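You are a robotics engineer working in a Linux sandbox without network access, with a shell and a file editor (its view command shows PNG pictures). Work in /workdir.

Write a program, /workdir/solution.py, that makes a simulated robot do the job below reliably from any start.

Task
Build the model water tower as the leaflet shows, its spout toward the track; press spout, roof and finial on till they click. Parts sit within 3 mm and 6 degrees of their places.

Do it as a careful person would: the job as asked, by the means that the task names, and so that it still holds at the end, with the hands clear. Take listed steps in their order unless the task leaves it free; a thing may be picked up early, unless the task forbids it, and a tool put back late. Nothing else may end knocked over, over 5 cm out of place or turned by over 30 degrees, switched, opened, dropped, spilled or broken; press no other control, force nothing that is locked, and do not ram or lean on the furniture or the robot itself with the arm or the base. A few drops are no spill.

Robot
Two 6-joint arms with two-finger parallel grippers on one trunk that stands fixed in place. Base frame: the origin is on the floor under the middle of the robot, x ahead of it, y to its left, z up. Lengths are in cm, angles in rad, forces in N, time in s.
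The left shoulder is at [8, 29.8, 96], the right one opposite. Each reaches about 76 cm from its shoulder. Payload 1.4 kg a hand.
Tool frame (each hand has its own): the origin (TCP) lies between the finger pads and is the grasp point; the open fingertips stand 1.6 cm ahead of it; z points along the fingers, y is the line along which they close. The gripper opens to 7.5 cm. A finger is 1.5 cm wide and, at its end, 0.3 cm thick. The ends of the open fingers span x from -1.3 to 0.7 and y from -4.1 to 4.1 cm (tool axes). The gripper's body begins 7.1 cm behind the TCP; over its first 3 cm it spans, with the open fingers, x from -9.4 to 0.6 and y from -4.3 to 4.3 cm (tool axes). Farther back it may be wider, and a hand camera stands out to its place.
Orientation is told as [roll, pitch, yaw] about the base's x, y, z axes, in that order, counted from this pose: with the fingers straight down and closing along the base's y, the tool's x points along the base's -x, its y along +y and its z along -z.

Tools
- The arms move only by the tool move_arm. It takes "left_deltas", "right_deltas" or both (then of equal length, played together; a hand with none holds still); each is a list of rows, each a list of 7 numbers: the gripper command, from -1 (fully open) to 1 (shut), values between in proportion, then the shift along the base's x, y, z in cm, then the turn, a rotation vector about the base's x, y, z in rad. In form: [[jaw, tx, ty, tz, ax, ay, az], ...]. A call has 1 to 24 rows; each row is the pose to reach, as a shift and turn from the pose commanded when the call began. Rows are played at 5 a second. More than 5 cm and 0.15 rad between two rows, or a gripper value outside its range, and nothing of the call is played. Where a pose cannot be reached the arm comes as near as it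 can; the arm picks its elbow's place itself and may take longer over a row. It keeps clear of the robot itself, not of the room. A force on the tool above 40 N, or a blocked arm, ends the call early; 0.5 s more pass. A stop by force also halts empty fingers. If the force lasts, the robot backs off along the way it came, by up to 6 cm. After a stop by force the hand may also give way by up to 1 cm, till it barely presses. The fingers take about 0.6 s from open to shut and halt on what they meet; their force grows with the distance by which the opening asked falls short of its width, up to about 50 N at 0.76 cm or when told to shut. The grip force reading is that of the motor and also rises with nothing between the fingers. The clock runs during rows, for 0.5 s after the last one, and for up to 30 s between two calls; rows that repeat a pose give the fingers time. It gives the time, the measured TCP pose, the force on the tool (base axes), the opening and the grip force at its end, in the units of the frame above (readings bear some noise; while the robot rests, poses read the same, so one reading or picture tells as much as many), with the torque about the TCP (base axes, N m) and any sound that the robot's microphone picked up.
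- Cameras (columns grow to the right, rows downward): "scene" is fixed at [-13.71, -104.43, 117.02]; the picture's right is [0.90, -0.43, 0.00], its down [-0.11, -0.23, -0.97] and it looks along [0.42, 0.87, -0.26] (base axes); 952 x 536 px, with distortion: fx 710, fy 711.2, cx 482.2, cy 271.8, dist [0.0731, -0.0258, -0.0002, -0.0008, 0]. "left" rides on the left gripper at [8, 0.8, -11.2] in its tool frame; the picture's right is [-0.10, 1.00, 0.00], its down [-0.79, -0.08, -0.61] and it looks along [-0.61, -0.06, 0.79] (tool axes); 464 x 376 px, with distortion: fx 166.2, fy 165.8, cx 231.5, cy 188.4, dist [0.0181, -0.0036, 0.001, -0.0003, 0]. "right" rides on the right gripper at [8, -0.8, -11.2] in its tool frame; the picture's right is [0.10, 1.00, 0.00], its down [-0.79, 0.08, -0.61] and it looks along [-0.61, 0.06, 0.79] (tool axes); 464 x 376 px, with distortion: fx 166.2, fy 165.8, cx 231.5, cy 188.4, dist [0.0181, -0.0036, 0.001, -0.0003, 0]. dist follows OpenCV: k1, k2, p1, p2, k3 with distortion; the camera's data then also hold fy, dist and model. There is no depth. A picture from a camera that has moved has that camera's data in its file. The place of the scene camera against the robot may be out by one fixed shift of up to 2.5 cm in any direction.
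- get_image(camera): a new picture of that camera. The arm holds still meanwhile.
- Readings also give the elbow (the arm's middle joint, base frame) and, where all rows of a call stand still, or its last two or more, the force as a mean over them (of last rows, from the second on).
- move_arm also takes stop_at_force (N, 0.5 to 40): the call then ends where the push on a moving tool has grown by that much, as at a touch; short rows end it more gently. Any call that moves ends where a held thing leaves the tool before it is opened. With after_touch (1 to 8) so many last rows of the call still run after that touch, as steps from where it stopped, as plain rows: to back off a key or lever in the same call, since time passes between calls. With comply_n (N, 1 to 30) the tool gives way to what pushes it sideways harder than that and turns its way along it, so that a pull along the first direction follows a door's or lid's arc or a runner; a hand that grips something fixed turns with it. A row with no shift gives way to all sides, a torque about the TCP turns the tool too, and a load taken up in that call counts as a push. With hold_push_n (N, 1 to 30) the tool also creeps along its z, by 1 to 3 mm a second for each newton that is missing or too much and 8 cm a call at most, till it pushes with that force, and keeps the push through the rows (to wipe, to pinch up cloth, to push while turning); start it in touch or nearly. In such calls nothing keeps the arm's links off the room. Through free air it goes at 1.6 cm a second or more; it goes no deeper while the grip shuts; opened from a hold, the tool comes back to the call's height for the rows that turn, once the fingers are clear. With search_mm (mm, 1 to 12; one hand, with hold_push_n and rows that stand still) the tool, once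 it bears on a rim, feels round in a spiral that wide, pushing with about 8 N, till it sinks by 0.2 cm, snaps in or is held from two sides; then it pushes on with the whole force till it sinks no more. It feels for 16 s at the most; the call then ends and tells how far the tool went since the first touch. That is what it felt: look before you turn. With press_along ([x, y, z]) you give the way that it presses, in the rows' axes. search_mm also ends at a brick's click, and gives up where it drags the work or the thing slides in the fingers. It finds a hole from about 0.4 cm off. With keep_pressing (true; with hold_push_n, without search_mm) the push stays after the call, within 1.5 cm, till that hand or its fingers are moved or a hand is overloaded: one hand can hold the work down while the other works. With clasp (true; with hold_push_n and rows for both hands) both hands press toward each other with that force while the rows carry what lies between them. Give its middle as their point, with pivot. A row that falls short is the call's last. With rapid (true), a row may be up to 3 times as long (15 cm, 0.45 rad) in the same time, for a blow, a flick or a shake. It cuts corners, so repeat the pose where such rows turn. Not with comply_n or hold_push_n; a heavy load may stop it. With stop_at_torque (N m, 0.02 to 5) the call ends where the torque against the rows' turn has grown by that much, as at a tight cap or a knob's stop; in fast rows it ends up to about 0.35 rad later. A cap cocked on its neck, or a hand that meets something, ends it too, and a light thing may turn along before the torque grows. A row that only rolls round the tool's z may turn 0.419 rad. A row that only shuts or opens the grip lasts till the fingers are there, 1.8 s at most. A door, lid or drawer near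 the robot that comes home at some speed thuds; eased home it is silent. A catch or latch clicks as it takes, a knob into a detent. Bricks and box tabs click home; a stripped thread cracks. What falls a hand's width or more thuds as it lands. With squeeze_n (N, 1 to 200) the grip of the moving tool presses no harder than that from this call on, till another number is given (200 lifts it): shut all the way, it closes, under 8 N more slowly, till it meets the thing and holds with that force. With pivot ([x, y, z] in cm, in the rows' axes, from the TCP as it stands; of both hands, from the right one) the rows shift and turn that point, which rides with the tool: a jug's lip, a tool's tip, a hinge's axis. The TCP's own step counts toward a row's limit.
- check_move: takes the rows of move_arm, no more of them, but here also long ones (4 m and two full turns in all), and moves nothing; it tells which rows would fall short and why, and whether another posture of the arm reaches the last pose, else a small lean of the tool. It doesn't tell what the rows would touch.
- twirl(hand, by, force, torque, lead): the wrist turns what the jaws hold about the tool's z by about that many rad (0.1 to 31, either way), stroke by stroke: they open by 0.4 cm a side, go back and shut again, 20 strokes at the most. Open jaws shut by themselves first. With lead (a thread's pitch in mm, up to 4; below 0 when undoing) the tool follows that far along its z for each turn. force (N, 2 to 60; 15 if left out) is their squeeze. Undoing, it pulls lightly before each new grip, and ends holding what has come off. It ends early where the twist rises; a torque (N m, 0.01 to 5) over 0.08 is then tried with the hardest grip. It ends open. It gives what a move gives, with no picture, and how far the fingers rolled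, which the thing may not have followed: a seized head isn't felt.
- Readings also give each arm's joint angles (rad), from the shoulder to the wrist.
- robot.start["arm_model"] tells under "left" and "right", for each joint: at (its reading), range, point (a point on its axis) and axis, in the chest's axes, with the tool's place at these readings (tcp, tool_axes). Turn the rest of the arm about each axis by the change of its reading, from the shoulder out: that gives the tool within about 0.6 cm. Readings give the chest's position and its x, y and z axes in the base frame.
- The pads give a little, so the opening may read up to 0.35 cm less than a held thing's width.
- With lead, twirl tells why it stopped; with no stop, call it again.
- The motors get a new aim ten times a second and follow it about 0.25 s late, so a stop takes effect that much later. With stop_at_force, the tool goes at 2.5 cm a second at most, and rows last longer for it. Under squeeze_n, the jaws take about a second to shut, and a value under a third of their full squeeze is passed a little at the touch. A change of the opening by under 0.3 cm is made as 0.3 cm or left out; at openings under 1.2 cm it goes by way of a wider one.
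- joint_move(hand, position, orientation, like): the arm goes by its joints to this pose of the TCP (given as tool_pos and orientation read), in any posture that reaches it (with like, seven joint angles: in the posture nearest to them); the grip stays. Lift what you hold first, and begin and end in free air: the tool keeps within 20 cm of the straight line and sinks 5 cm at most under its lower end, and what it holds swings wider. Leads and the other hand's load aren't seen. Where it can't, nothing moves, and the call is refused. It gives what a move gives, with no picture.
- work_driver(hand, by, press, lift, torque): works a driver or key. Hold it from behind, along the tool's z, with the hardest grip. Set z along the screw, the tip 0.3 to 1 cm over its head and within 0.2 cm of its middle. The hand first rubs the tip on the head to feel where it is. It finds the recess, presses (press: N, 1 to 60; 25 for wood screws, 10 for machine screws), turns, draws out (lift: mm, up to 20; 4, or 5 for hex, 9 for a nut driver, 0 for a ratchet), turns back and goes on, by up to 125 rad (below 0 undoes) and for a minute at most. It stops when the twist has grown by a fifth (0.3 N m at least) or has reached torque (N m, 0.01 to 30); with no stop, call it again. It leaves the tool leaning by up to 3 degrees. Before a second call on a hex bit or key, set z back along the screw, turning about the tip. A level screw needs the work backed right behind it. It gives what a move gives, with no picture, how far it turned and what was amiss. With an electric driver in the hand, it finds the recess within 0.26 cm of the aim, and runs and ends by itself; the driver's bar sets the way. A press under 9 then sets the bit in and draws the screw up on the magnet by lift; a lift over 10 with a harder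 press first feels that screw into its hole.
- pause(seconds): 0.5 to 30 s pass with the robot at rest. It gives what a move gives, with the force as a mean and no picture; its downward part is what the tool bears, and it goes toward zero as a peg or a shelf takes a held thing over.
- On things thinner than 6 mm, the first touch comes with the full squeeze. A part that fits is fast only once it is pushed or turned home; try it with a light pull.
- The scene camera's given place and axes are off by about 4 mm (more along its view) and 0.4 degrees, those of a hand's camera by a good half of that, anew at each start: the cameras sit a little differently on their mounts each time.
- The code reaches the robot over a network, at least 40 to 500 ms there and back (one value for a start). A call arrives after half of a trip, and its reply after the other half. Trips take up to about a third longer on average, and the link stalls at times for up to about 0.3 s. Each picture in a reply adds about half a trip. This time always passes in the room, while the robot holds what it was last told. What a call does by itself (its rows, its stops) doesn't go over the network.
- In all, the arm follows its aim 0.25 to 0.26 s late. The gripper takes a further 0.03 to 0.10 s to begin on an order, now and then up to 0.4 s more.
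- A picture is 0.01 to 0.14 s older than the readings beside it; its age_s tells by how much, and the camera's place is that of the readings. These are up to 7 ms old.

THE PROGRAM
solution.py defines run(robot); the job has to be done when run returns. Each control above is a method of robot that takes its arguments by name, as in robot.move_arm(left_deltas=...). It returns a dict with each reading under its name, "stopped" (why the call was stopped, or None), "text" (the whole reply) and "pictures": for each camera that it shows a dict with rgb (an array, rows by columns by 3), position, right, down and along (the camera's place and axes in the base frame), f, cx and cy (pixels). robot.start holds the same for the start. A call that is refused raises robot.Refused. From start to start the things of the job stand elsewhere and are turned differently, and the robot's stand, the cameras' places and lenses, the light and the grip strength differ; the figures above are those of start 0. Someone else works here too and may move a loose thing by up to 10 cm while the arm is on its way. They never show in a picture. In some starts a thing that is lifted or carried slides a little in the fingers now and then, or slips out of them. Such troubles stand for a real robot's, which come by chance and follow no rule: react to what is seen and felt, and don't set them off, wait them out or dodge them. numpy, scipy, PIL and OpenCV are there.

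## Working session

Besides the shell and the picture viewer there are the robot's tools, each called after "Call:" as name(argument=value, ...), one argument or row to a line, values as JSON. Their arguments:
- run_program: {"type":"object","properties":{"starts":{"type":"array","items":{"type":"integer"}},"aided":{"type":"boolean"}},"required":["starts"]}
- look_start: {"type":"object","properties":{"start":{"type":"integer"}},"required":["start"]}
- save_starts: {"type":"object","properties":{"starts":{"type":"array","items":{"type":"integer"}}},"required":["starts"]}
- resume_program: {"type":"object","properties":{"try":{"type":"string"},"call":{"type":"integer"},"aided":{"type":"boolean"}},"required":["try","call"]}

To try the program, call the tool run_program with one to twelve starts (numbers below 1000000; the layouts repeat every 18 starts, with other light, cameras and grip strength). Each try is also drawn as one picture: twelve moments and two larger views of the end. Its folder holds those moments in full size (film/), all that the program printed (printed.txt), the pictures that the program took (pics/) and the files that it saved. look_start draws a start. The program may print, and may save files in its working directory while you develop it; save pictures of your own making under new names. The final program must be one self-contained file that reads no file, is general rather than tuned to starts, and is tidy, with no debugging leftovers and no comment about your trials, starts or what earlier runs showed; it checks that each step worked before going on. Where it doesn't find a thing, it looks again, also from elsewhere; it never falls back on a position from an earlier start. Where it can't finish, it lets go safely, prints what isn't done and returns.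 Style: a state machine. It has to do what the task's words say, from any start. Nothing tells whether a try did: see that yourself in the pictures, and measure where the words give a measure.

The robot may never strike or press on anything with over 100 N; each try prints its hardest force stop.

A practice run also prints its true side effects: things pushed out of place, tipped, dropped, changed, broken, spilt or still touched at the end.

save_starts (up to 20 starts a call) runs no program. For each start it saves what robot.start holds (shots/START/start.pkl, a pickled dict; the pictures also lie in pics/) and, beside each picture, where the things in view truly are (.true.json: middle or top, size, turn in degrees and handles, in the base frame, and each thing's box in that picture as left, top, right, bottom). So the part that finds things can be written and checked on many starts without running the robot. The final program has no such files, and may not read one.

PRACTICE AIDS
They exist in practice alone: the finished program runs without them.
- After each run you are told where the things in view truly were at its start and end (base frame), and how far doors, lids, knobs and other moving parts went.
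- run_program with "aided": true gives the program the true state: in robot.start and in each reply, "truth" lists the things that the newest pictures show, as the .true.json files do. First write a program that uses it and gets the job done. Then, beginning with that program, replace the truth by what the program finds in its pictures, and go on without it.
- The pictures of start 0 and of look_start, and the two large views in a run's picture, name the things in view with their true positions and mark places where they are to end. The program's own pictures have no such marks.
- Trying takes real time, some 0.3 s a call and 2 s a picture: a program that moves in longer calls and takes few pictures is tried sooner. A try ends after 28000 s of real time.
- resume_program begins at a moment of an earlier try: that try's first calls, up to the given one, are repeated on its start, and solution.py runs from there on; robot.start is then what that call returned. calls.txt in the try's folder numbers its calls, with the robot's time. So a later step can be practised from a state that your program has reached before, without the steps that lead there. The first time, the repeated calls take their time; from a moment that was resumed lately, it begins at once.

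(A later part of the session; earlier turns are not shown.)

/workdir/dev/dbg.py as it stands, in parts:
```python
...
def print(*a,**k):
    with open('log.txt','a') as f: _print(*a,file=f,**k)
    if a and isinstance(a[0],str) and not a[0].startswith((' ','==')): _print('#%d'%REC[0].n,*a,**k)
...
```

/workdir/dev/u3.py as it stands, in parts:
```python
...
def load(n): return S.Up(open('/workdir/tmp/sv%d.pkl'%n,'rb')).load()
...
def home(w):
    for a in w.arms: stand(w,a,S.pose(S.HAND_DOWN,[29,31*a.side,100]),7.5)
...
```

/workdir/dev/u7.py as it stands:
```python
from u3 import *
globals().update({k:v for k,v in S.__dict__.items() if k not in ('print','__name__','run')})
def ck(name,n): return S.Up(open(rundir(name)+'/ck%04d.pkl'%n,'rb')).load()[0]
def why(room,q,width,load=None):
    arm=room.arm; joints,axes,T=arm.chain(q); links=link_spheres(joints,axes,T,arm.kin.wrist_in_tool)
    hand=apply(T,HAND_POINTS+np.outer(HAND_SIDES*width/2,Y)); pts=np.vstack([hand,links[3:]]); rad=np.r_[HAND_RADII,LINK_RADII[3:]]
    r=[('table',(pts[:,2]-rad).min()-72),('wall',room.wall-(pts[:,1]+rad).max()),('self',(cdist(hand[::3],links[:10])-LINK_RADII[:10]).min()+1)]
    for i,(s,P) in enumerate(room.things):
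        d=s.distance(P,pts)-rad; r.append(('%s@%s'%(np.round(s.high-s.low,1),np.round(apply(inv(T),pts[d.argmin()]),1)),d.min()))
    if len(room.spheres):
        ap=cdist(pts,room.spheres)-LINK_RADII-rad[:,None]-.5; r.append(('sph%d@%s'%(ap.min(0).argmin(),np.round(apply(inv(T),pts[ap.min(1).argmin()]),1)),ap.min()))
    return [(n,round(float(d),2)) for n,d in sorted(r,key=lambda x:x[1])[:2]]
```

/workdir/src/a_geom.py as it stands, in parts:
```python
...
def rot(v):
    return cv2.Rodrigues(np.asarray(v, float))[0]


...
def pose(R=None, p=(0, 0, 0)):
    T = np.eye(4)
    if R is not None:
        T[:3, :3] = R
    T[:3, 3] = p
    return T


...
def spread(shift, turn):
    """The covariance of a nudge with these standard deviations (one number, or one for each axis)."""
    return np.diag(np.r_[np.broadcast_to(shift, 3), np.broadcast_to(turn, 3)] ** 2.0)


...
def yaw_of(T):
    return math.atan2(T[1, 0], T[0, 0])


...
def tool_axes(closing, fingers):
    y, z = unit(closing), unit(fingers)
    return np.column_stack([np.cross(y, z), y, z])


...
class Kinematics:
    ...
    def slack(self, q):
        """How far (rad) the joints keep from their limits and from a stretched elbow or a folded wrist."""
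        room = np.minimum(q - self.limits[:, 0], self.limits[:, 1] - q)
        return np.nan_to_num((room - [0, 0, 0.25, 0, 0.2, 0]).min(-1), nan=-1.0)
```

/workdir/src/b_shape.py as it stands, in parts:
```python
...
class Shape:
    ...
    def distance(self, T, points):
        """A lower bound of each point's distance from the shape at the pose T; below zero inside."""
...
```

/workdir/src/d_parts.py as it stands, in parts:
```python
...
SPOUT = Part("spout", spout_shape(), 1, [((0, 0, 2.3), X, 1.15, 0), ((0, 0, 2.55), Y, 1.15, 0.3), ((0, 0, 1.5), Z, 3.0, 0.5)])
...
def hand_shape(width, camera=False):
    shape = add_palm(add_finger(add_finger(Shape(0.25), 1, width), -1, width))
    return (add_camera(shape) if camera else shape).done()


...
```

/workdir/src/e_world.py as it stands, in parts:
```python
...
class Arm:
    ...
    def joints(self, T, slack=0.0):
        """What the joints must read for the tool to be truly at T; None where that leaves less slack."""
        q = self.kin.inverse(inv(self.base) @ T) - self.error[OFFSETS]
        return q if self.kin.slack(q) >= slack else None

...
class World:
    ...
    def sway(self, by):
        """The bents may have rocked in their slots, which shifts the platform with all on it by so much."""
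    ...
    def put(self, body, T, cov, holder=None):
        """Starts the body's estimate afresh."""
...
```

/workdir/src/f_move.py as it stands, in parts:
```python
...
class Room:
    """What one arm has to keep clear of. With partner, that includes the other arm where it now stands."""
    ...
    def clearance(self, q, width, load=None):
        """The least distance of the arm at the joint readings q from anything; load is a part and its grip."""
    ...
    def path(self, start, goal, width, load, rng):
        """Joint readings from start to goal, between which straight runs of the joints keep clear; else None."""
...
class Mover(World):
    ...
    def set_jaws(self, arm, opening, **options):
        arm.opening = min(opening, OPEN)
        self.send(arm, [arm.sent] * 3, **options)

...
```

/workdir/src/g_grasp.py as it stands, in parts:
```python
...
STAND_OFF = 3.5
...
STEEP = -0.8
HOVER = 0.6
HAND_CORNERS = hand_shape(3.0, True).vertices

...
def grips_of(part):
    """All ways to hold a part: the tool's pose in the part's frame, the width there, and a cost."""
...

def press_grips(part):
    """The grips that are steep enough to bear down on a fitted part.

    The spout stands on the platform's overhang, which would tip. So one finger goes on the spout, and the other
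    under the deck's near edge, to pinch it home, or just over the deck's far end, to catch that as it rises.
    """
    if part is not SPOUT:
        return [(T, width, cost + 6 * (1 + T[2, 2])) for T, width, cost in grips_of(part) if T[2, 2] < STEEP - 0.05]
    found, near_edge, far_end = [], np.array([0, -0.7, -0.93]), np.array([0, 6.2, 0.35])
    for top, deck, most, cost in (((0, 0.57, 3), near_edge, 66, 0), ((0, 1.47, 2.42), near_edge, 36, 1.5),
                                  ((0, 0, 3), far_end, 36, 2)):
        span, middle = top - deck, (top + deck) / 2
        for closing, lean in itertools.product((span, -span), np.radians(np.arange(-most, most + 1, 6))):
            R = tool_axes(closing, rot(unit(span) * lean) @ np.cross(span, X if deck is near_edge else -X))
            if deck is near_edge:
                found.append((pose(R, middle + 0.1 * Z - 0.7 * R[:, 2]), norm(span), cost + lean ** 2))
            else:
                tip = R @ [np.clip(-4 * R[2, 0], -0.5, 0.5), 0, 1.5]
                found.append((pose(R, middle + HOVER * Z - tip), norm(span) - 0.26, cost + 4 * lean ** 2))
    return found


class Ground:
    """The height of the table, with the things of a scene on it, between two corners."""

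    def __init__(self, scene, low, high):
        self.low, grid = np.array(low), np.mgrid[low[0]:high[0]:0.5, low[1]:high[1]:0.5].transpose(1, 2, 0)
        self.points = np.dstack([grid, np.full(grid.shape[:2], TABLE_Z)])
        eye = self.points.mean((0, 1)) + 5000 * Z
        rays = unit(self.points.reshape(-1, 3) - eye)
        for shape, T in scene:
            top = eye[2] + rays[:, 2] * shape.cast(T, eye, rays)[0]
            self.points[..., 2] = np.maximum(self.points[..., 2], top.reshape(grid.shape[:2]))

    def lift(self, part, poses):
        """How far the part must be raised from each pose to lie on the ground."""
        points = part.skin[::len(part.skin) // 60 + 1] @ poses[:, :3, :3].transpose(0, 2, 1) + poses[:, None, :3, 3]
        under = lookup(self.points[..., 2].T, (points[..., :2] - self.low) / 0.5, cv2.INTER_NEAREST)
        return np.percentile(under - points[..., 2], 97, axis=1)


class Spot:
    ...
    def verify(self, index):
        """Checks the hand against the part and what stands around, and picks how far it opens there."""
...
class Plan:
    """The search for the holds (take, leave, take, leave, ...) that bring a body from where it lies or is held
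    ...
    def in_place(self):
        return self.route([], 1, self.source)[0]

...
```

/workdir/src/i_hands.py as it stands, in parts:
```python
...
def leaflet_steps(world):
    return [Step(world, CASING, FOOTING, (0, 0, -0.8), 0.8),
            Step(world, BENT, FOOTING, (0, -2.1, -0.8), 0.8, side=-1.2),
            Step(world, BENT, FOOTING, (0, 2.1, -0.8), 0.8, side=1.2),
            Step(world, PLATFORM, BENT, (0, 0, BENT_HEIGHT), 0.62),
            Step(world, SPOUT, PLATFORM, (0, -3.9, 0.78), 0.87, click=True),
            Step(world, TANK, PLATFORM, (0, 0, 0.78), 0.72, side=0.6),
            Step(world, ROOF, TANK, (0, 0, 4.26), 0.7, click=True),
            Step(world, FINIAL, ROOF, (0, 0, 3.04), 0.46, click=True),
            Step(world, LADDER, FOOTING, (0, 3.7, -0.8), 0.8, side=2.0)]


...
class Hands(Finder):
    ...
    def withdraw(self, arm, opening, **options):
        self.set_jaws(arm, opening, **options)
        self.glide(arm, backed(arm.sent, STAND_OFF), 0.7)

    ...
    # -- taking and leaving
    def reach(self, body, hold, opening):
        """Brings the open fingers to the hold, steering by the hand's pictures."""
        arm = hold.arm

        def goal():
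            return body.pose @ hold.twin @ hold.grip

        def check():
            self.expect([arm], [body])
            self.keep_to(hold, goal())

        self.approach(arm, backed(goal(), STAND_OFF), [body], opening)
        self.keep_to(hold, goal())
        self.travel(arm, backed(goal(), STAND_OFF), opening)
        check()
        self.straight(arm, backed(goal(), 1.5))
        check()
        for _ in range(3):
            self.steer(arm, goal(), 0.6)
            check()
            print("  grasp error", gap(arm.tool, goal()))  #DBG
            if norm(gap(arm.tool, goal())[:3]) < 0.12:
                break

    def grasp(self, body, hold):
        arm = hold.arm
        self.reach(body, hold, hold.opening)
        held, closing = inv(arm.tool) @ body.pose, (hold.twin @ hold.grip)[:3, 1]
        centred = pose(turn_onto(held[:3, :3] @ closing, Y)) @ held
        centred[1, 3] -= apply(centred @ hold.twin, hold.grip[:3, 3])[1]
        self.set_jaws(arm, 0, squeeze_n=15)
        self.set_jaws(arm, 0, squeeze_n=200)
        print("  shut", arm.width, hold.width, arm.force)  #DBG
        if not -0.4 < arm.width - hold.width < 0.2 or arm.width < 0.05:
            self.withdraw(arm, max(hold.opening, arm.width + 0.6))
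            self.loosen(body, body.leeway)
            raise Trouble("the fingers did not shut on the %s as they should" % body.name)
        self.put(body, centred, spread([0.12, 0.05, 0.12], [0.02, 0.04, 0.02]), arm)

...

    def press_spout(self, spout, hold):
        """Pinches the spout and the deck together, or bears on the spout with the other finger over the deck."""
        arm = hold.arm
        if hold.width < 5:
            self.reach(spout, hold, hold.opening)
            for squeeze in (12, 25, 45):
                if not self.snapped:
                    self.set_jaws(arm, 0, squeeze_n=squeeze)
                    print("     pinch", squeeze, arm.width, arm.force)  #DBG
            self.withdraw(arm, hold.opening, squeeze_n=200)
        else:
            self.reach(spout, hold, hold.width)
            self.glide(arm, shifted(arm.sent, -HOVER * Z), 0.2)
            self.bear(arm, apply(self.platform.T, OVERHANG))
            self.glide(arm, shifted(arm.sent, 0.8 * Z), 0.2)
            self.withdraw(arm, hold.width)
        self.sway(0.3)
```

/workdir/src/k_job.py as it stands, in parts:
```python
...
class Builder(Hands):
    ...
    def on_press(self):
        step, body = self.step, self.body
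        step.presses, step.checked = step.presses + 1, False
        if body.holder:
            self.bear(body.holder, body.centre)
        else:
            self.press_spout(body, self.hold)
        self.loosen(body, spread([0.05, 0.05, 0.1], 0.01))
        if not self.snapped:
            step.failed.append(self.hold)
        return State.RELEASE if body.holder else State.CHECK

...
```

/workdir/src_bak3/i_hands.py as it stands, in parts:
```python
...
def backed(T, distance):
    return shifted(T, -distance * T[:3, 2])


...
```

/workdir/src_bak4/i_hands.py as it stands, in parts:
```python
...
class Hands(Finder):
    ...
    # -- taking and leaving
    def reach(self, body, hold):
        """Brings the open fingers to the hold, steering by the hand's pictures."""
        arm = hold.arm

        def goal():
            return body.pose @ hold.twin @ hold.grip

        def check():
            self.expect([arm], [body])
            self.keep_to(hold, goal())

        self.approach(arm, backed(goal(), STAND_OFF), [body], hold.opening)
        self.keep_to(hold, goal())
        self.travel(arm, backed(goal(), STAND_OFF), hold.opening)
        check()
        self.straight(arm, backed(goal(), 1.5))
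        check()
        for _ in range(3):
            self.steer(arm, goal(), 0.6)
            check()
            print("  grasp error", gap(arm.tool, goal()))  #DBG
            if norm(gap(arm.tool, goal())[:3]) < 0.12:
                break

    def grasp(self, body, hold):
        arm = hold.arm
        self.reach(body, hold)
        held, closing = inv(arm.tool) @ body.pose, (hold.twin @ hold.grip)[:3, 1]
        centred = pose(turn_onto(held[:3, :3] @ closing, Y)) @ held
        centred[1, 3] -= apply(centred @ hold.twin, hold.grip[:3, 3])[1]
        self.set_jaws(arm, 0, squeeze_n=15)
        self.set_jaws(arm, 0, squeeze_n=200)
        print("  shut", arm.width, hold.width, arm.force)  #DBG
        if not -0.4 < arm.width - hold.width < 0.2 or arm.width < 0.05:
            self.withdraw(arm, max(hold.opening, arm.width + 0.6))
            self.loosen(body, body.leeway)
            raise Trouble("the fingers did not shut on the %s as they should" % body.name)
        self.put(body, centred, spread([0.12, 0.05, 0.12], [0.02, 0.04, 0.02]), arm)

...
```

```bash
cd /workdir; python - <<'E'
p='src/g_grasp.py'; s=open(p).read()
a=s.index('def press_grips'); b=s.index('class Ground')
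s=s[:a]+'''def press_grips(part):
    """The grips that are steep enough to bear down on a fitted part. The spout stands on the platform's overhang,
    which would tip: it is pinched home instead, with one finger on its top and the other under the deck's edge."""
    if part is not SPOUT:
        return [(T, width, cost + 6 * (1 + T[2, 2])) for T, width, cost in grips_of(part) if T[2, 2] < STEEP - 0.05]
    found, top, edge = [], np.array([0, 0.57, 3.0]), np.array([0, -0.7, -0.93])
    for tilt, swing, sense in itertools.product((0.32, 0.45, 0.58, 0.71), np.radians(np.arange(-78, 79, 6)), (1, -1)):
        axis, ahead = rot(-tilt * X) @ Z, rot(-tilt * X) @ Y
        R = tool_axes(sense * axis, rot(swing * axis) @ ahead)
        span = (top - edge) @ R
        across = 0.05 - max(span[0], 0)
        on_finger = [across, -span[1] / 2, min(0.8, 1.6 + 1.2 * across)]
        found.append((pose(R, edge + 0.1 * Z - R @ on_finger), abs(span[1]), 12 * (tilt - 0.32) ** 2 + 0.5 * swing ** 2))
    return found


'''+s[b:]
s=s.replace("HOVER = 0.6\n","")
open(p,'w').write(s)
p='src/a_geom.py'; s=open(p).read()
s=s.replace("room - [0, 0, 0.25, 0, 0.2, 0]","room - [0, 0, 0.58, 0, 0.2, 0]")
open(p,'w').write(s)
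p='src/i_hands.py'; s=open(p).read()
a=s.index('    def press_spout')
s=s[:a]+'''    def pinch_home(self, body, hold):
        """Shuts the fingers on the body and what it stands on, harder and harder, till a click is heard."""
        self.reach(body, hold)
        for squeeze in (12, 25, 45):
            if not self.snapped:
                self.set_jaws(hold.arm, 0, squeeze_n=squeeze)
                print("     pinch", squeeze, hold.arm.width, hold.arm.force)  #DBG
        self.withdraw(hold.arm, hold.opening, squeeze_n=200)
        self.sway(0.3)
'''
s=s.replace("def reach(self, body, hold, opening):","def reach(self, body, hold):").replace("[body], opening)\n        self.keep_to","[body], hold.opening)\n        self.keep_to").replace("backed(goal(), STAND_OFF), opening)","backed(goal(), STAND_OFF), hold.opening)").replace("self.reach(body, hold, hold.opening)\n","self.reach(body, hold)\n")
s=s.replace("0.8, side=2.0)","0.8, side=1.2)")
open(p,'w').write(s)
p='src/k_job.py'; s=open(p).read()
s=s.replace("self.press_spout(","self.pinch_home(")
open(p,'w').write(s)
E
cd dev; cat > u5.py <<'E'
from u7 import *
G=press_grips(SPOUT); print(len(G), min(hand_shape(round(w+.4,2)).distance(T,SPOUT.skin).min() for T,w,c in G))
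for n in map(int,sys.argv[1:]):
    w=load(n); used=[]
    for st in w.steps[:5]:
        b=next(b for b in w.parts if b.part is st.part and b not in used); used.append(b); w.put(b,st.seat,spread(.1,.01)); b.base=st.base
    home(w); p=Plan(w,b,[],G,0*Z); h=p.in_place(); s=p.source
    for i in zip(*np.nonzero(np.isfinite(s.cost))):
        if i not in s.openings: s.verify(i)
    ok=np.isfinite(s.cost); out='%s %.1f'%(ok.sum((1,2)),(s.cost[...,0]+p.costs).min())
    if h:
        h=h[0]; a=h.arm; room=Room(w,a); t=time.process_time(); so=backed(h.tool,STAND_OFF)
        r=room.path(a.q,a.joints(so),h.opening,None,w.rng)
        out+=' %s f%s tilt %.0f o%.1f s%.2f c%.2f %s path %s %.0fs'%(a.name[0],h.grip[:3,2].round(2),np.degrees(np.arccos(abs(h.grip[2,1]))),h.opening,a.slack(h.tool),room.clearance(a.joints(h.tool),h.opening),why(room,a.joints(so),h.opening),r and len(r),time.process_time()-t)
    print(n,w.footing.T[:2,3].round(),'%.0f'%np.degrees(yaw_of(w.footing.T)),out,flush=True)
E
export OMP_NUM_THREADS=1; (timeout 550 python u5.py 0 1 2 3 4 5 6 7 8 > /tmp/a.txt &  timeout 550 python u5.py 9 10 11 12 13 14 15 16 17 > /tmp/b.txt; wait); cat /tmp/a.txt /tmp/b.txt
```

```text
216 0.284696907285217
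0 [58. 13.] -82 [ 93 104] 0.9 l f[ 0.    0.9  -0.43] tilt 26 o5.8 s0.44 c0.79 [('[1.2 4.2 3.1]@[0.6 2.9 1.5]', 1.79), ('[5.8 7.7 1.6]@[ 0.6 -2.9  1.5]', 2.83)] path 3 0s
1 [46.  6.] 76 [ 0 12] 3.1 r f[ 0.98  0.19 -0.09] tilt 26 o5.8 s0.21 c0.79 [('[5.8 7.7 1.6]@[ 0.6 -2.9  1.5]', 0.84), ('[1.2 4.2 3.1]@[-0.6  2.9  1.5]', 2.21)] path 2 0s
2 [42. -9.] -103 [43 23] 1.2 r f[ 0.    0.84 -0.55] tilt 33 o5.7 s0.37 c0.79 [('[1.2 4.2 3.1]@[-0.6 -2.8  1.5]', 1.69), ('[5.8 7.7 1.6]@[0.6 2.8 1.5]', 2.75)] path 4 0s
3 [42. -7.] 93 [1 0] 4.4 l f[-0.87  0.38 -0.33] tilt 41 o5.5 s0.08 c0.77 [('[5.8 7.7 1.6]@[0.6 2.8 1.5]', 1.19), ('[1.2 4.2 3.1]@[-0.6 -2.8  1.5]', 1.72)] path 2 0s
4 [ 32. -11.] -167 [32  0] 1.0 l f[ 0.31  0.86 -0.41] tilt 26 o5.8 s0.40 c0.80 [('[1.2 4.2 3.1]@[-0.6 -2.9  1.5]', 1.69), ('[5.8 7.7 1.6]@[-0.6  2.9  1.5]', 2.59)] path 2 0s
5 [53.  8.] -173 [37 10] 1.0 l f[ 0.    0.9  -0.43] tilt 26 o5.8 s0.30 c0.78 [('[1.2 4.2 3.1]@[-0.6 -2.9  1.5]', 1.78), ('[5.8 7.7 1.6]@[0.6 2.9 1.5]', 2.83)] path 3 0s
6 [47. 10.] -10 [ 27 101] 0.9 r f[ 0.    0.9  -0.43] tilt 26 o5.8 s0.55 c0.78 [('[1.2 4.2 3.1]@[0.6 2.9 1.5]', 1.79), ('[5.8 7.7 1.6]@[ 0.6 -2.9  1.5]', 2.83)] path 2 0s
7 [36.  2.] -65 [11  9] 1.4 l f[ 0.    0.84 -0.55] tilt 33 o5.7 s0.36 c0.69 [('[38.5 84.  11.5]@[ 0.7 -4.4 -8.2]', 1.68), ('[1.2 4.2 3.1]@[0.6 2.8 1.5]', 1.69)] path None 1s
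8 [46.  2.] -68 [26 86] 1.0 l f[ 0.21  0.88 -0.43] tilt 26 o5.8 s0.36 c0.79 [('[38.5 84.  11.5]@[  0.4  -2.8 -16.6]', 0.99), ('[1.2 4.2 3.1]@[0.6 2.9 1.5]', 1.71)] path 3 0s
216 0.284696907285217
9 [53.  2.] 132 [18  0] 2.5 l f[-0.91  0.34 -0.22] tilt 33 o5.7 s0.33 c0.78 [('[5.8 7.7 1.6]@[0.6 2.8 1.5]', 1.01), ('[1.2 4.2 3.1]@[-0.4  2.8  1.5]', 1.89)] path 2 0s
10 [52.  2.] -33 [ 36 130] 0.9 r f[ 0.    0.9  -0.43] tilt 26 o5.8 s0.49 c0.78 [('[1.2 4.2 3.1]@[-0.6  2.9  1.5]', 1.78), ('[5.8 7.7 1.6]@[ 0.6 -2.9  1.5]', 2.83)] path 2 0s
11 [40.  8.] -3 [11 34] 0.9 r f[ 0.    0.9  -0.43] tilt 26 o5.8 s0.44 c0.78 [('[1.2 4.2 3.1]@[0.6 2.9 1.5]', 1.79), ('[5.8 7.7 1.6]@[-0.6 -2.9  1.5]', 2.83)] path 2 0s
12 [56. -5.] -82 [ 87 129] 0.9 l f[ 0.    0.9  -0.43] tilt 26 o5.8 s0.42 c0.78 [('[1.2 4.2 3.1]@[0.6 2.9 1.5]', 1.78), ('[5.8 7.7 1.6]@[-0.6 -2.9  1.5]', 2.83)] path 3 0s
13 [41.  7.] -95 [14 30] 1.0 r f[ 0.    0.9  -0.43] tilt 26 o5.8 s0.32 c0.78 [('[38.5 84.  11.5]@[ -4.4  -0.  -16.6]', 1.73), ('[1.2 4.2 3.1]@[ 0.6 -2.9  1.5]', 1.78)] path 4 0s
14 [52.  4.] -33 [ 36 135] 0.9 r f[ 0.    0.9  -0.43] tilt 26 o5.8 s0.56 c0.79 [('[1.2 4.2 3.1]@[0.6 2.9 1.5]', 1.79), ('[5.8 7.7 1.6]@[-0.6 -2.9  1.5]', 2.83)] path 2 0s
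15 [59. -1.] -10 [18 75] 1.0 r f[ 0.    0.9  -0.43] tilt 26 o5.8 s0.33 c0.78 [('[1.2 4.2 3.1]@[0.6 2.9 1.5]', 1.78), ('[5.8 7.7 1.6]@[-0.6 -2.9  1.5]', 2.84)] path 2 0s
16 [31. 12.] -2 [ 0 29] 1.0 r f[-0.1   0.9  -0.43] tilt 26 o5.8 s0.37 c0.78 [('[1.2 4.2 3.1]@[-0.6  2.9  1.5]', 1.75), ('[5.8 7.7 1.6]@[-0.6 -2.9  1.5]', 2.76)] path 2 0s
17 [32.  6.] 152 [21  0] 1.4 l f[-0.1   0.83 -0.55] tilt 33 o5.7 s0.31 c0.78 [('[1.2 4.2 3.1]@[ 0.6 -2.8  1.5]', 1.65), ('[5.8 7.7 1.6]@[0.6 2.8 1.5]', 2.69)] path 2 0s
```

```bash
cd /workdir; ls; wc -l src/*; ls dev runs | head -120
```

```text
dev
m.png
m1.png
m2.png
m3.png
m_casing.png
m_finial.png
m_roof.png
m_spout.png
pics
runs
shots
solution.py
src
src_bak1
src_bak2
src_bak3
src_bak4
start0
tmp
tt.py
      0 src/__pycache__
    192 src/a_geom.py
    177 src/b_shape.py
    253 src/c_view.py
    201 src/d_parts.py
    395 src/e_world.py
    267 src/f_move.py
    222 src/g_grasp.py
    290 src/h_find.py
      7 src/head.txt
    308 src/i_hands.py
    282 src/k_job.py
   2594 total
dev:
P.json
P0.json
__pycache__
all.sh
ba.py
ba5.pkl
ba6.pkl
build.py
crops.py
dbg.py
ex.py
harness.py
hv.pkl
lay4.pkl
mock.py
ov.py
pparts.py
rect.py
replay.py
sh.py
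sheet.py
steps.py
sv.py
t1.py
t10.py
t11.py
t12.py
t13.py
t14.py
t15.py
t16.py
t17.py
t18.py
t19.py
t2.py
t20.py
t21.py
t22.py
t23.py
t24.py
t25.py
t26.py
t27.py
t28.py
t29.py
t3.py
t30.py
t31.py
t4.py
t40.py
t41.py
t5.py
t6.py
t7.py
t8.py
t9.py
tk.py
tr.py
u1.py
u2.py
u3.py
u4.py
u5.py
u6.py
u7.py
vw.py

runs:
002_start4
003_start4
005_start4
006_start4
007_start4
008_start4
009_start4
010_start4
011_start4
012_start4
013_start4
014_start4
015_start4
016_start4
017_start0
017_start1
017_start2
017_start3
017_start4
017_start5
017_start6
017_start7
017_start8
018_start10
018_start11
018_start12
018_start13
018_start14
018_start15
018_start16
018_start17
018_start9
019_start0
019_start2
020_start0
020_start13
020_start2
020_start7
021_start13
022_start0
022_start3
022_start4
022_start7wc: src/__pycache__: Is a directory
```

```bash
cd /workdir; cat src/head.txt src/a_geom.py src/b_shape.py
```

```text
"""Builds the model water tower with two arms, guided by the cameras on the hands.

The readings of the arms are some millimetres off, far more than the joints of the kit allow. So the program keeps
shape models of all parts, fits their edges to each picture, and feeds the fits to one Kalman filter that estimates
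the poses of the parts together with the errors of both arms. A state machine (Builder, at the end) goes through
the leaflet's steps: find the part, plan the grips, take it, fit it, press it home, check it, recover if need be.
"""
import math

import cv2
import numpy as np

# ----------------------------------------------------------------------------
# Rigid motions (4 x 4 matrices, cm and rad)
# ----------------------------------------------------------------------------
X, Y, Z = np.eye(3)
HAND_DOWN = np.diag([-1.0, 1.0, -1.0])


def unit(v):
    v = np.asarray(v, float)
    return v / np.maximum(np.linalg.norm(v, axis=-1, keepdims=True), 1e-12)


def norm(v):
    return float(np.linalg.norm(v))


def wrap(a):
    return (a + np.pi) % (2 * np.pi) - np.pi


def rot(v):
    return cv2.Rodrigues(np.asarray(v, float))[0]


def rotvec(R):
    w = 0.5 * np.array([R[2, 1] - R[1, 2], R[0, 2] - R[2, 0], R[1, 0] - R[0, 1]])
    s, c = norm(w), 0.5 * (R[0, 0] + R[1, 1] + R[2, 2] - 1)
    if s > 1e-4:
        return w * (math.atan2(s, c) / s)
    return w if c > 0 else cv2.Rodrigues(np.array(R))[0].ravel()


def pose(R=None, p=(0, 0, 0)):
    T = np.eye(4)
    if R is not None:
        T[:3, :3] = R
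    T[:3, 3] = p
    return T


def inv(T):
    return pose(T[:3, :3].T, -T[:3, :3].T @ T[:3, 3])


def apply(T, pts):
    return np.asarray(pts, float) @ T[:3, :3].T + T[:3, 3]


def shifted(T, d):
    return pose(T[:3, :3], T[:3, 3] + d)


def nudged(T, d):
    """T shifted by d[:3] and turned about its own origin by d[3:], both in the parent's axes."""
    return pose(rot(d[3:6]) @ T[:3, :3], T[:3, 3] + d[:3])


def gap(A, B):
    """The nudge that takes A to B."""
    return np.r_[B[:3, 3] - A[:3, 3], rotvec(B[:3, :3] @ A[:3, :3].T)]


def carry(r):
    """The matrix that turns a nudge about some point into the same nudge about that point plus r."""
    A = np.eye(6)
    A[:3, 3:] = [[0, r[2], -r[1]], [-r[2], 0, r[0]], [r[1], -r[0], 0]]
    return A


def turned(R):
    """The matrix that carries a nudge from the axes R into their parent's."""
    return np.kron(np.eye(2), R)


def spread(shift, turn):
    """The covariance of a nudge with these standard deviations (one number, or one for each axis)."""
    return np.diag(np.r_[np.broadcast_to(shift, 3), np.broadcast_to(turn, 3)] ** 2.0)


def between(A, B, s):
    return nudged(A, s * gap(A, B))


def yaw_of(T):
    return math.atan2(T[1, 0], T[0, 0])


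def angle(a, b):
    return math.acos(float(np.clip(unit(a) @ unit(b), -1, 1)))


def turn_onto(a, b):
    """The shortest rotation that takes direction a to direction b."""
    axis = np.cross(unit(a), unit(b))
    if norm(axis) < 1e-9:
        axis = np.cross(a, X if abs(unit(a)[0]) < 0.9 else Y)
    return rot(unit(axis) * angle(a, b))


def tool_axes(closing, fingers):
    y, z = unit(closing), unit(fingers)
    return np.column_stack([np.cross(y, z), y, z])


def from_rpy(rpy):
    return rot(Z * rpy[2]) @ rot(Y * rpy[1]) @ rot(X * rpy[0]) @ HAND_DOWN


def to_rpy(R):
    M = R @ HAND_DOWN
    return [math.atan2(M[2, 1], M[2, 2]), -math.asin(float(np.clip(M[2, 0], -1, 1))),
            math.atan2(M[1, 0], M[0, 0])]


# ----------------------------------------------------------------------------
# Arm kinematics: base turn, three parallel pitch joints, wrist yaw, wrist roll
# ----------------------------------------------------------------------------
REAL_JOINTS = [0, 1, 3, 4, 5, 6]


class Kinematics:
    def __init__(self, model, chest):
        self.at = np.array(model["at"])[REAL_JOINTS]
        self.limits = np.array(model["range"])[REAL_JOINTS]
        self.points = apply(chest, np.array(model["point"])[REAL_JOINTS])
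        self.axes = unit(np.array(model["axis"])[REAL_JOINTS] @ chest[:3, :3].T)
        u, _, vt = np.linalg.svd(np.array(model["tool_axes"]).T)
        self.tool = chest @ pose(u @ vt, model["tcp"])
        p, a = self.points, self.axes
        wrist = p[5] + a[5] * ((p[4] - p[5]) @ a[5])
        self.wrist_in_tool = apply(inv(self.tool), wrist)
        out = unit(np.cross(a[1], Z))
        self.azimuth = math.atan2(out[1], out[0])
        flat = [np.array([(v - p[0]) @ out, v[2]]) for v in (p[1], p[2], p[3], wrist)]
        self.shoulder = flat[0]
        self.lengths = [norm(flat[i + 1] - flat[i]) for i in range(3)]
        self.slopes = [math.atan2(*(flat[i + 1] - flat[i])[::-1]) for i in range(3)]
        self.turn_sense = np.sign(a[0, 2])
        hand = unit(wrist - p[3])
        self.yaw_sense = np.sign(a[4] @ np.cross(hand, a[1]))
        along = a[5] * np.sign(a[5] @ self.tool[:3, 2])
        self.roll_sense = np.sign(a[5] @ along)
        self.yaw_at = math.asin(along @ a[1])
        across = self.tool[:3, :3].T @ np.cross(hand, a[1])
        self.roll_at = math.atan2(across[1], across[0])

    def chain(self, q):
        """The joints' points and axes, and the tool's pose, at the joint angles q."""
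        T = np.eye(4)
        points, axes = np.zeros((6, 3)), np.zeros((6, 3))
        for i in range(6):
            points[i], axes[i] = apply(T, self.points[i]), T[:3, :3] @ self.axes[i]
            R = rot(self.axes[i] * (q[i] - self.at[i]))
            T = T @ pose(R, self.points[i] - R @ self.points[i])
        return points, axes, T @ self.tool

    def forward(self, q):
        return self.chain(q)[2]

    def inverse(self, T):
        """The joint angles for the tool pose (or poses) T with the elbow up; NaN beyond reach."""
        R = T[..., :3, :3]
        w, along = R @ self.wrist_in_tool + T[..., :3, 3], R[..., 2]
        dx, dy = w[..., 0] - self.points[0, 0], w[..., 1] - self.points[0, 1]
        azimuth = np.arctan2(dy, dx)
        ca, sa = np.cos(azimuth), np.sin(azimuth)
        slope = np.arctan2(along[..., 2], along[..., 0] * ca + along[..., 1] * sa)
        slope = slope - 2 * np.pi * (slope > np.pi / 2)
        cs, ss = np.cos(slope), np.sin(slope)
        a, b, c = self.lengths
        r, h = np.hypot(dx, dy) - c * cs - self.shoulder[0], w[..., 2] - c * ss - self.shoulder[1]
        d = np.hypot(r, h)
        d = np.where((abs(a - b) + 5 < d) & (d < a + b), d, np.nan)
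        upper = np.arctan2(h, r) + np.arccos((a * a + d * d - b * b) / (2 * a * d))
        fore = upper - np.arccos((d * d - a * a - b * b) / (2 * a * b))
        pitch = [self.slopes[0] - upper, self.slopes[1] - fore, self.slopes[2] - slope]
        across = np.einsum("...i,...ij->...j", np.stack([-ss * ca, -ss * sa, cs], -1), R)
        yaw = np.arcsin(np.clip(along[..., 1] * ca - along[..., 0] * sa, -1, 1))
        roll = np.arctan2(across[..., 1], across[..., 0])
        return wrap(self.at + np.stack([self.turn_sense * (azimuth - self.azimuth), pitch[0], pitch[1] - pitch[0],
                                        pitch[2] - pitch[1], self.yaw_sense * (yaw - self.yaw_at),
                                        -self.roll_sense * (roll - self.roll_at)], -1))

    def slack(self, q):
        """How far (rad) the joints keep from their limits and from a stretched elbow or a folded wrist."""
        room = np.minimum(q - self.limits[:, 0], self.limits[:, 1] - q)
        return np.nan_to_num((room - [0, 0, 0.58, 0, 0.2, 0]).min(-1), nan=-1.0)
from a_geom import *
from scipy.spatial import ConvexHull

# ----------------------------------------------------------------------------
# Shapes: unions of convex solids, with the edges that a camera can see
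# ----------------------------------------------------------------------------
SIDES = 16


def ring(r, z, n=SIDES):
    a = np.arange(n) * 2 * np.pi / n
    return np.column_stack([r * np.cos(a), r * np.sin(a), np.full(n, float(z))])


def corners(lo, hi):
    return np.array([[x, y, z] for x in (lo[0], hi[0]) for y in (lo[1], hi[1]) for z in (lo[2], hi[2])], float)


class Shape:
    def __init__(self, step):
        self.step = step
        self.faces, self.colours, self.hulls, self.flanks = [], [], [], []
        self.points, self.tangents, self.weights = [np.zeros((0, 3))], [np.zeros((0, 3))], [np.zeros(0)]

    def line(self, a, b, weight=1.0):
        n = max(1, round(norm(b - a) / self.step))
        margin = min(0.1, 0.12 / norm(b - a))
        s = margin + (1 - 2 * margin) * (np.arange(n) + 0.5) / n
        self.points.append(a + np.outer(s, b - a))
        self.tangents.append(np.tile(unit(b - a), (n, 1)))
        self.weights.append(np.full(n, weight))

    def circle(self, r, z, T, weight=1.0):
        p = ring(r, z, max(8, round(2 * np.pi * r / self.step)))
        self.points.append(apply(T, p))
        self.tangents.append(unit(np.cross(Z, p)) @ T[:3, :3].T)
        self.weights.append(np.full(len(p), weight))

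    def solid(self, vertices, colour, weight=1.0):
        hull = ConvexHull(vertices)
        planes = hull.equations
        self.faces.append(planes[np.unique(planes.round(3) + 0.0, axis=0, return_index=True)[1]])
        self.colours.append(colour)
        self.hulls.append(np.asarray(vertices, float)[hull.vertices])
        for i, others in enumerate(hull.neighbors if weight else []):
            for j in others[others > i]:
                if planes[i, :3] @ planes[j, :3] < 0.95:
                    self.line(*hull.points[np.intersect1d(hull.simplices[i], hull.simplices[j])], weight)
        return self

    def box(self, x, y, z, colour, weight=1.0):
        """A box; each span is a pair, or a width about zero."""
        spans = [s if np.ndim(s) else (-s / 2, s / 2) for s in (x, y, z)]
        return self.solid(corners(*zip(*spans)), colour, weight)

    def lathe(self, profile, colour, T=np.eye(4), weight=1.0, rims=True):
        """A convex body of revolution about T's z axis from (radius, height) pairs."""
        self.solid(apply(T, np.vstack([ring(r, z) for r, z in profile])), colour, 0)
        if weight:
            self.flanks += [(T, a, b, weight) for a, b in zip(profile, profile[1:])]
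            for r, z in profile:
                if rims and r > 0.15:
                    self.circle(r, z, T, weight)
        return self

    def rod(self, a, b, r, colour, weight=1.0):
        a, b = np.array(a, float), np.array(b, float)
        return self.lathe([(r, 0), (r, norm(b - a))], colour, pose(turn_onto(Z, b - a), a), weight, False)

    def patch(self, outline, colour, weight=1.0):
        """A level area of another colour: a print, or the dark mouth of a pocket."""
        outline = np.array(outline, float)
        self.solid(np.vstack([outline + 0.004 * Z, outline - 0.02 * Z]), colour, 0)
        for a, b in zip(outline, np.roll(outline, 1, axis=0)):
            self.line(a, b, weight)
        return self

    def pocket(self, x, y, z, wide, long, colour, weight=1.0):
        return self.patch([[x + i * wide / 2, y + j * long / 2, z] for i, j in ((-1, -1), (1, -1), (1, 1), (-1, 1))],
                          colour, weight)

    def bore(self, x, y, z, r, colour, weight=1.0):
        T = pose(None, [x, y, z])
        self.solid(apply(T, np.vstack([ring(r, -0.004), ring(r, 0.004)])), colour, 0)
        self.circle(r, 0, T, weight)
        return self

    def done(self):
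        self.points, self.tangents = np.vstack(self.points), np.vstack(self.tangents)
        self.weights = np.concatenate(self.weights)
        self.planes = np.vstack(self.faces)
        self.owner = np.repeat(np.arange(len(self.faces)), [len(f) for f in self.faces])
        self.first = np.searchsorted(self.owner, np.arange(len(self.faces)))
        self.colours = np.array(self.colours, float)
        self.vertices = np.vstack(self.hulls)
        self.low, self.high = self.vertices.min(0), self.vertices.max(0)
        self.centre = (self.low + self.high) / 2
        self.radius = float(np.linalg.norm(self.vertices - self.centre, axis=1).max())
        return self

    def skin(self, spacing):
        """Points spread over the surface about that far apart, the corners among them."""
        points = [self.vertices]
        for vertices in self.hulls:
            for a, b, c in vertices[ConvexHull(vertices).simplices]:
                n = math.ceil(2 * max(norm(b - a), norm(c - a), norm(c - b)) / spacing)
                i, j = np.nonzero(np.add.outer(np.arange(n + 1), np.arange(n + 1)) <= n)
                points.append(a + np.outer(i / n, b - a) + np.outer(j / n, c - a))
        points = np.vstack(points)
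        points = points[self.distance(np.eye(4), points) > -0.03]
        return points[np.unique(np.floor(points / spacing), axis=0, return_index=True)[1]]

    def speckle(self, count):
        """About that many points on the outer surface, each with its normal (as long as its area) and colour."""
        rng, hulls = np.random.default_rng(0), [ConvexHull(vertices) for vertices in self.hulls]
        shares, rows = np.sqrt([hull.area for hull in hulls]), []
        for hull, colour, share in zip(hulls, self.colours, shares / shares.sum()):
            a, b, c = hull.points[hull.simplices].transpose(1, 0, 2)
            areas, n = np.linalg.norm(np.cross(b - a, c - a), axis=1), 4 + round(count * share)
            face = np.searchsorted(np.cumsum(areas) / areas.sum(), (np.arange(8 * n) + 0.5) / (8 * n))
            u, v = np.sort(rng.random((2, 8 * n, 1)), 0)
            points, normals = u * a[face] + (v - u) * b[face] + (1 - v) * c[face], hull.equations[face, :3]
            outer = np.flatnonzero(self.distance(np.eye(4), points + 0.002 * normals) > 0)
            marks, far = np.hstack([points, 0.3 * normals])[outer], np.full(len(outer), np.inf)
            for _ in range(math.ceil(len(outer) / 8)):
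                i = far.argmax()
                far = np.minimum(far, np.linalg.norm(marks - marks[i], axis=1))
                rows.append(np.r_[points[outer[i]], normals[outer[i]] * hull.area / n, colour])
        return np.hsplit(np.array(rows), 3)

    def outline(self, eye):
        """Edge points, their tangents and weights, with the flanks of round solids as seen from eye."""
        points, tangents, weights = [self.points], [self.tangents], [self.weights]
        for T, (r0, z0), (r1, z1), weight in self.flanks:
            e = (eye - T[:3, 3]) @ T[:3, :3]
            c = (r0 + (r1 - r0) * (e[2] - z0) / (z1 - z0)) / max(math.hypot(e[0], e[1]), 1e-6)
            if abs(c) < 0.97:
                n = max(1, round(math.hypot(z1 - z0, r1 - r0) / self.step))
                for side in (-1, 1):
                    phi = math.atan2(e[1], e[0]) + side * math.acos(c)
                    a, b = (apply(T, [r * math.cos(phi), r * math.sin(phi), z]) for r, z in ((r0, z0), (r1, z1)))
                    points.append(a + np.outer((np.arange(n) + 0.5) / n, b - a))
                    tangents.append(np.tile(unit(b - a), (n, 1)))
                    weights.append(np.full(n, weight))
        return np.vstack(points), np.vstack(tangents), np.concatenate(weights)

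    def cast(self, T, eye, rays, grow=0.0):
        """Where unit rays from eye first meet the shape at the pose T: distance, colour and normal."""
        depth, colour, normal = np.full(len(rays), np.inf), np.zeros((len(rays), 3)), np.zeros((len(rays), 3))
        to = apply(T, self.centre) - eye
        ahead, reach = rays @ to, self.radius + 2 * grow
        near = np.flatnonzero((to @ to - ahead ** 2 < reach ** 2) & (ahead > -reach))
        if len(near):
            normals = self.planes[:, :3] @ T[:3, :3].T
            height = normals @ (eye - T[:3, 3]) + self.planes[:, 3] - grow
            slope = (normals @ rays[near].T).astype(np.float32)
            slope[np.abs(slope) < 1e-7] = 1e-7
            t = -height[:, None].astype(np.float32) / slope
            enter = np.where(slope < 0, t, -np.inf)
            t_in = np.maximum.reduceat(enter, self.first)
            t_out = np.minimum.reduceat(np.where(slope > 0, t, np.inf), self.first)
            t_in[(t_in > t_out) | (t_in < 0)] = np.inf
            which = t_in.argmin(0)
            depth[near], colour[near] = t_in.min(0), self.colours[which]
            normal[near] = normals[np.where(self.owner[:, None] == which, enter, -np.inf).argmax(0)]
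        return depth, colour, normal

    def distance(self, T, points):
        """A lower bound of each point's distance from the shape at the pose T; below zero inside."""
        local = (points - T[:3, 3]) @ T[:3, :3]
        d = np.linalg.norm(np.maximum(np.maximum(self.low - local, local - self.high), 0), axis=1)
        near = np.flatnonzero(d < 2 + 0.3 * self.radius)
        if len(near):
            height = self.planes[:, :3] @ local[near].T + self.planes[:, 3:]
            inner = np.maximum.reduceat(height, self.first).min(0)
            d[near] = np.where(d[near] > 0, np.maximum(d[near], inner), inner)
        return d
```

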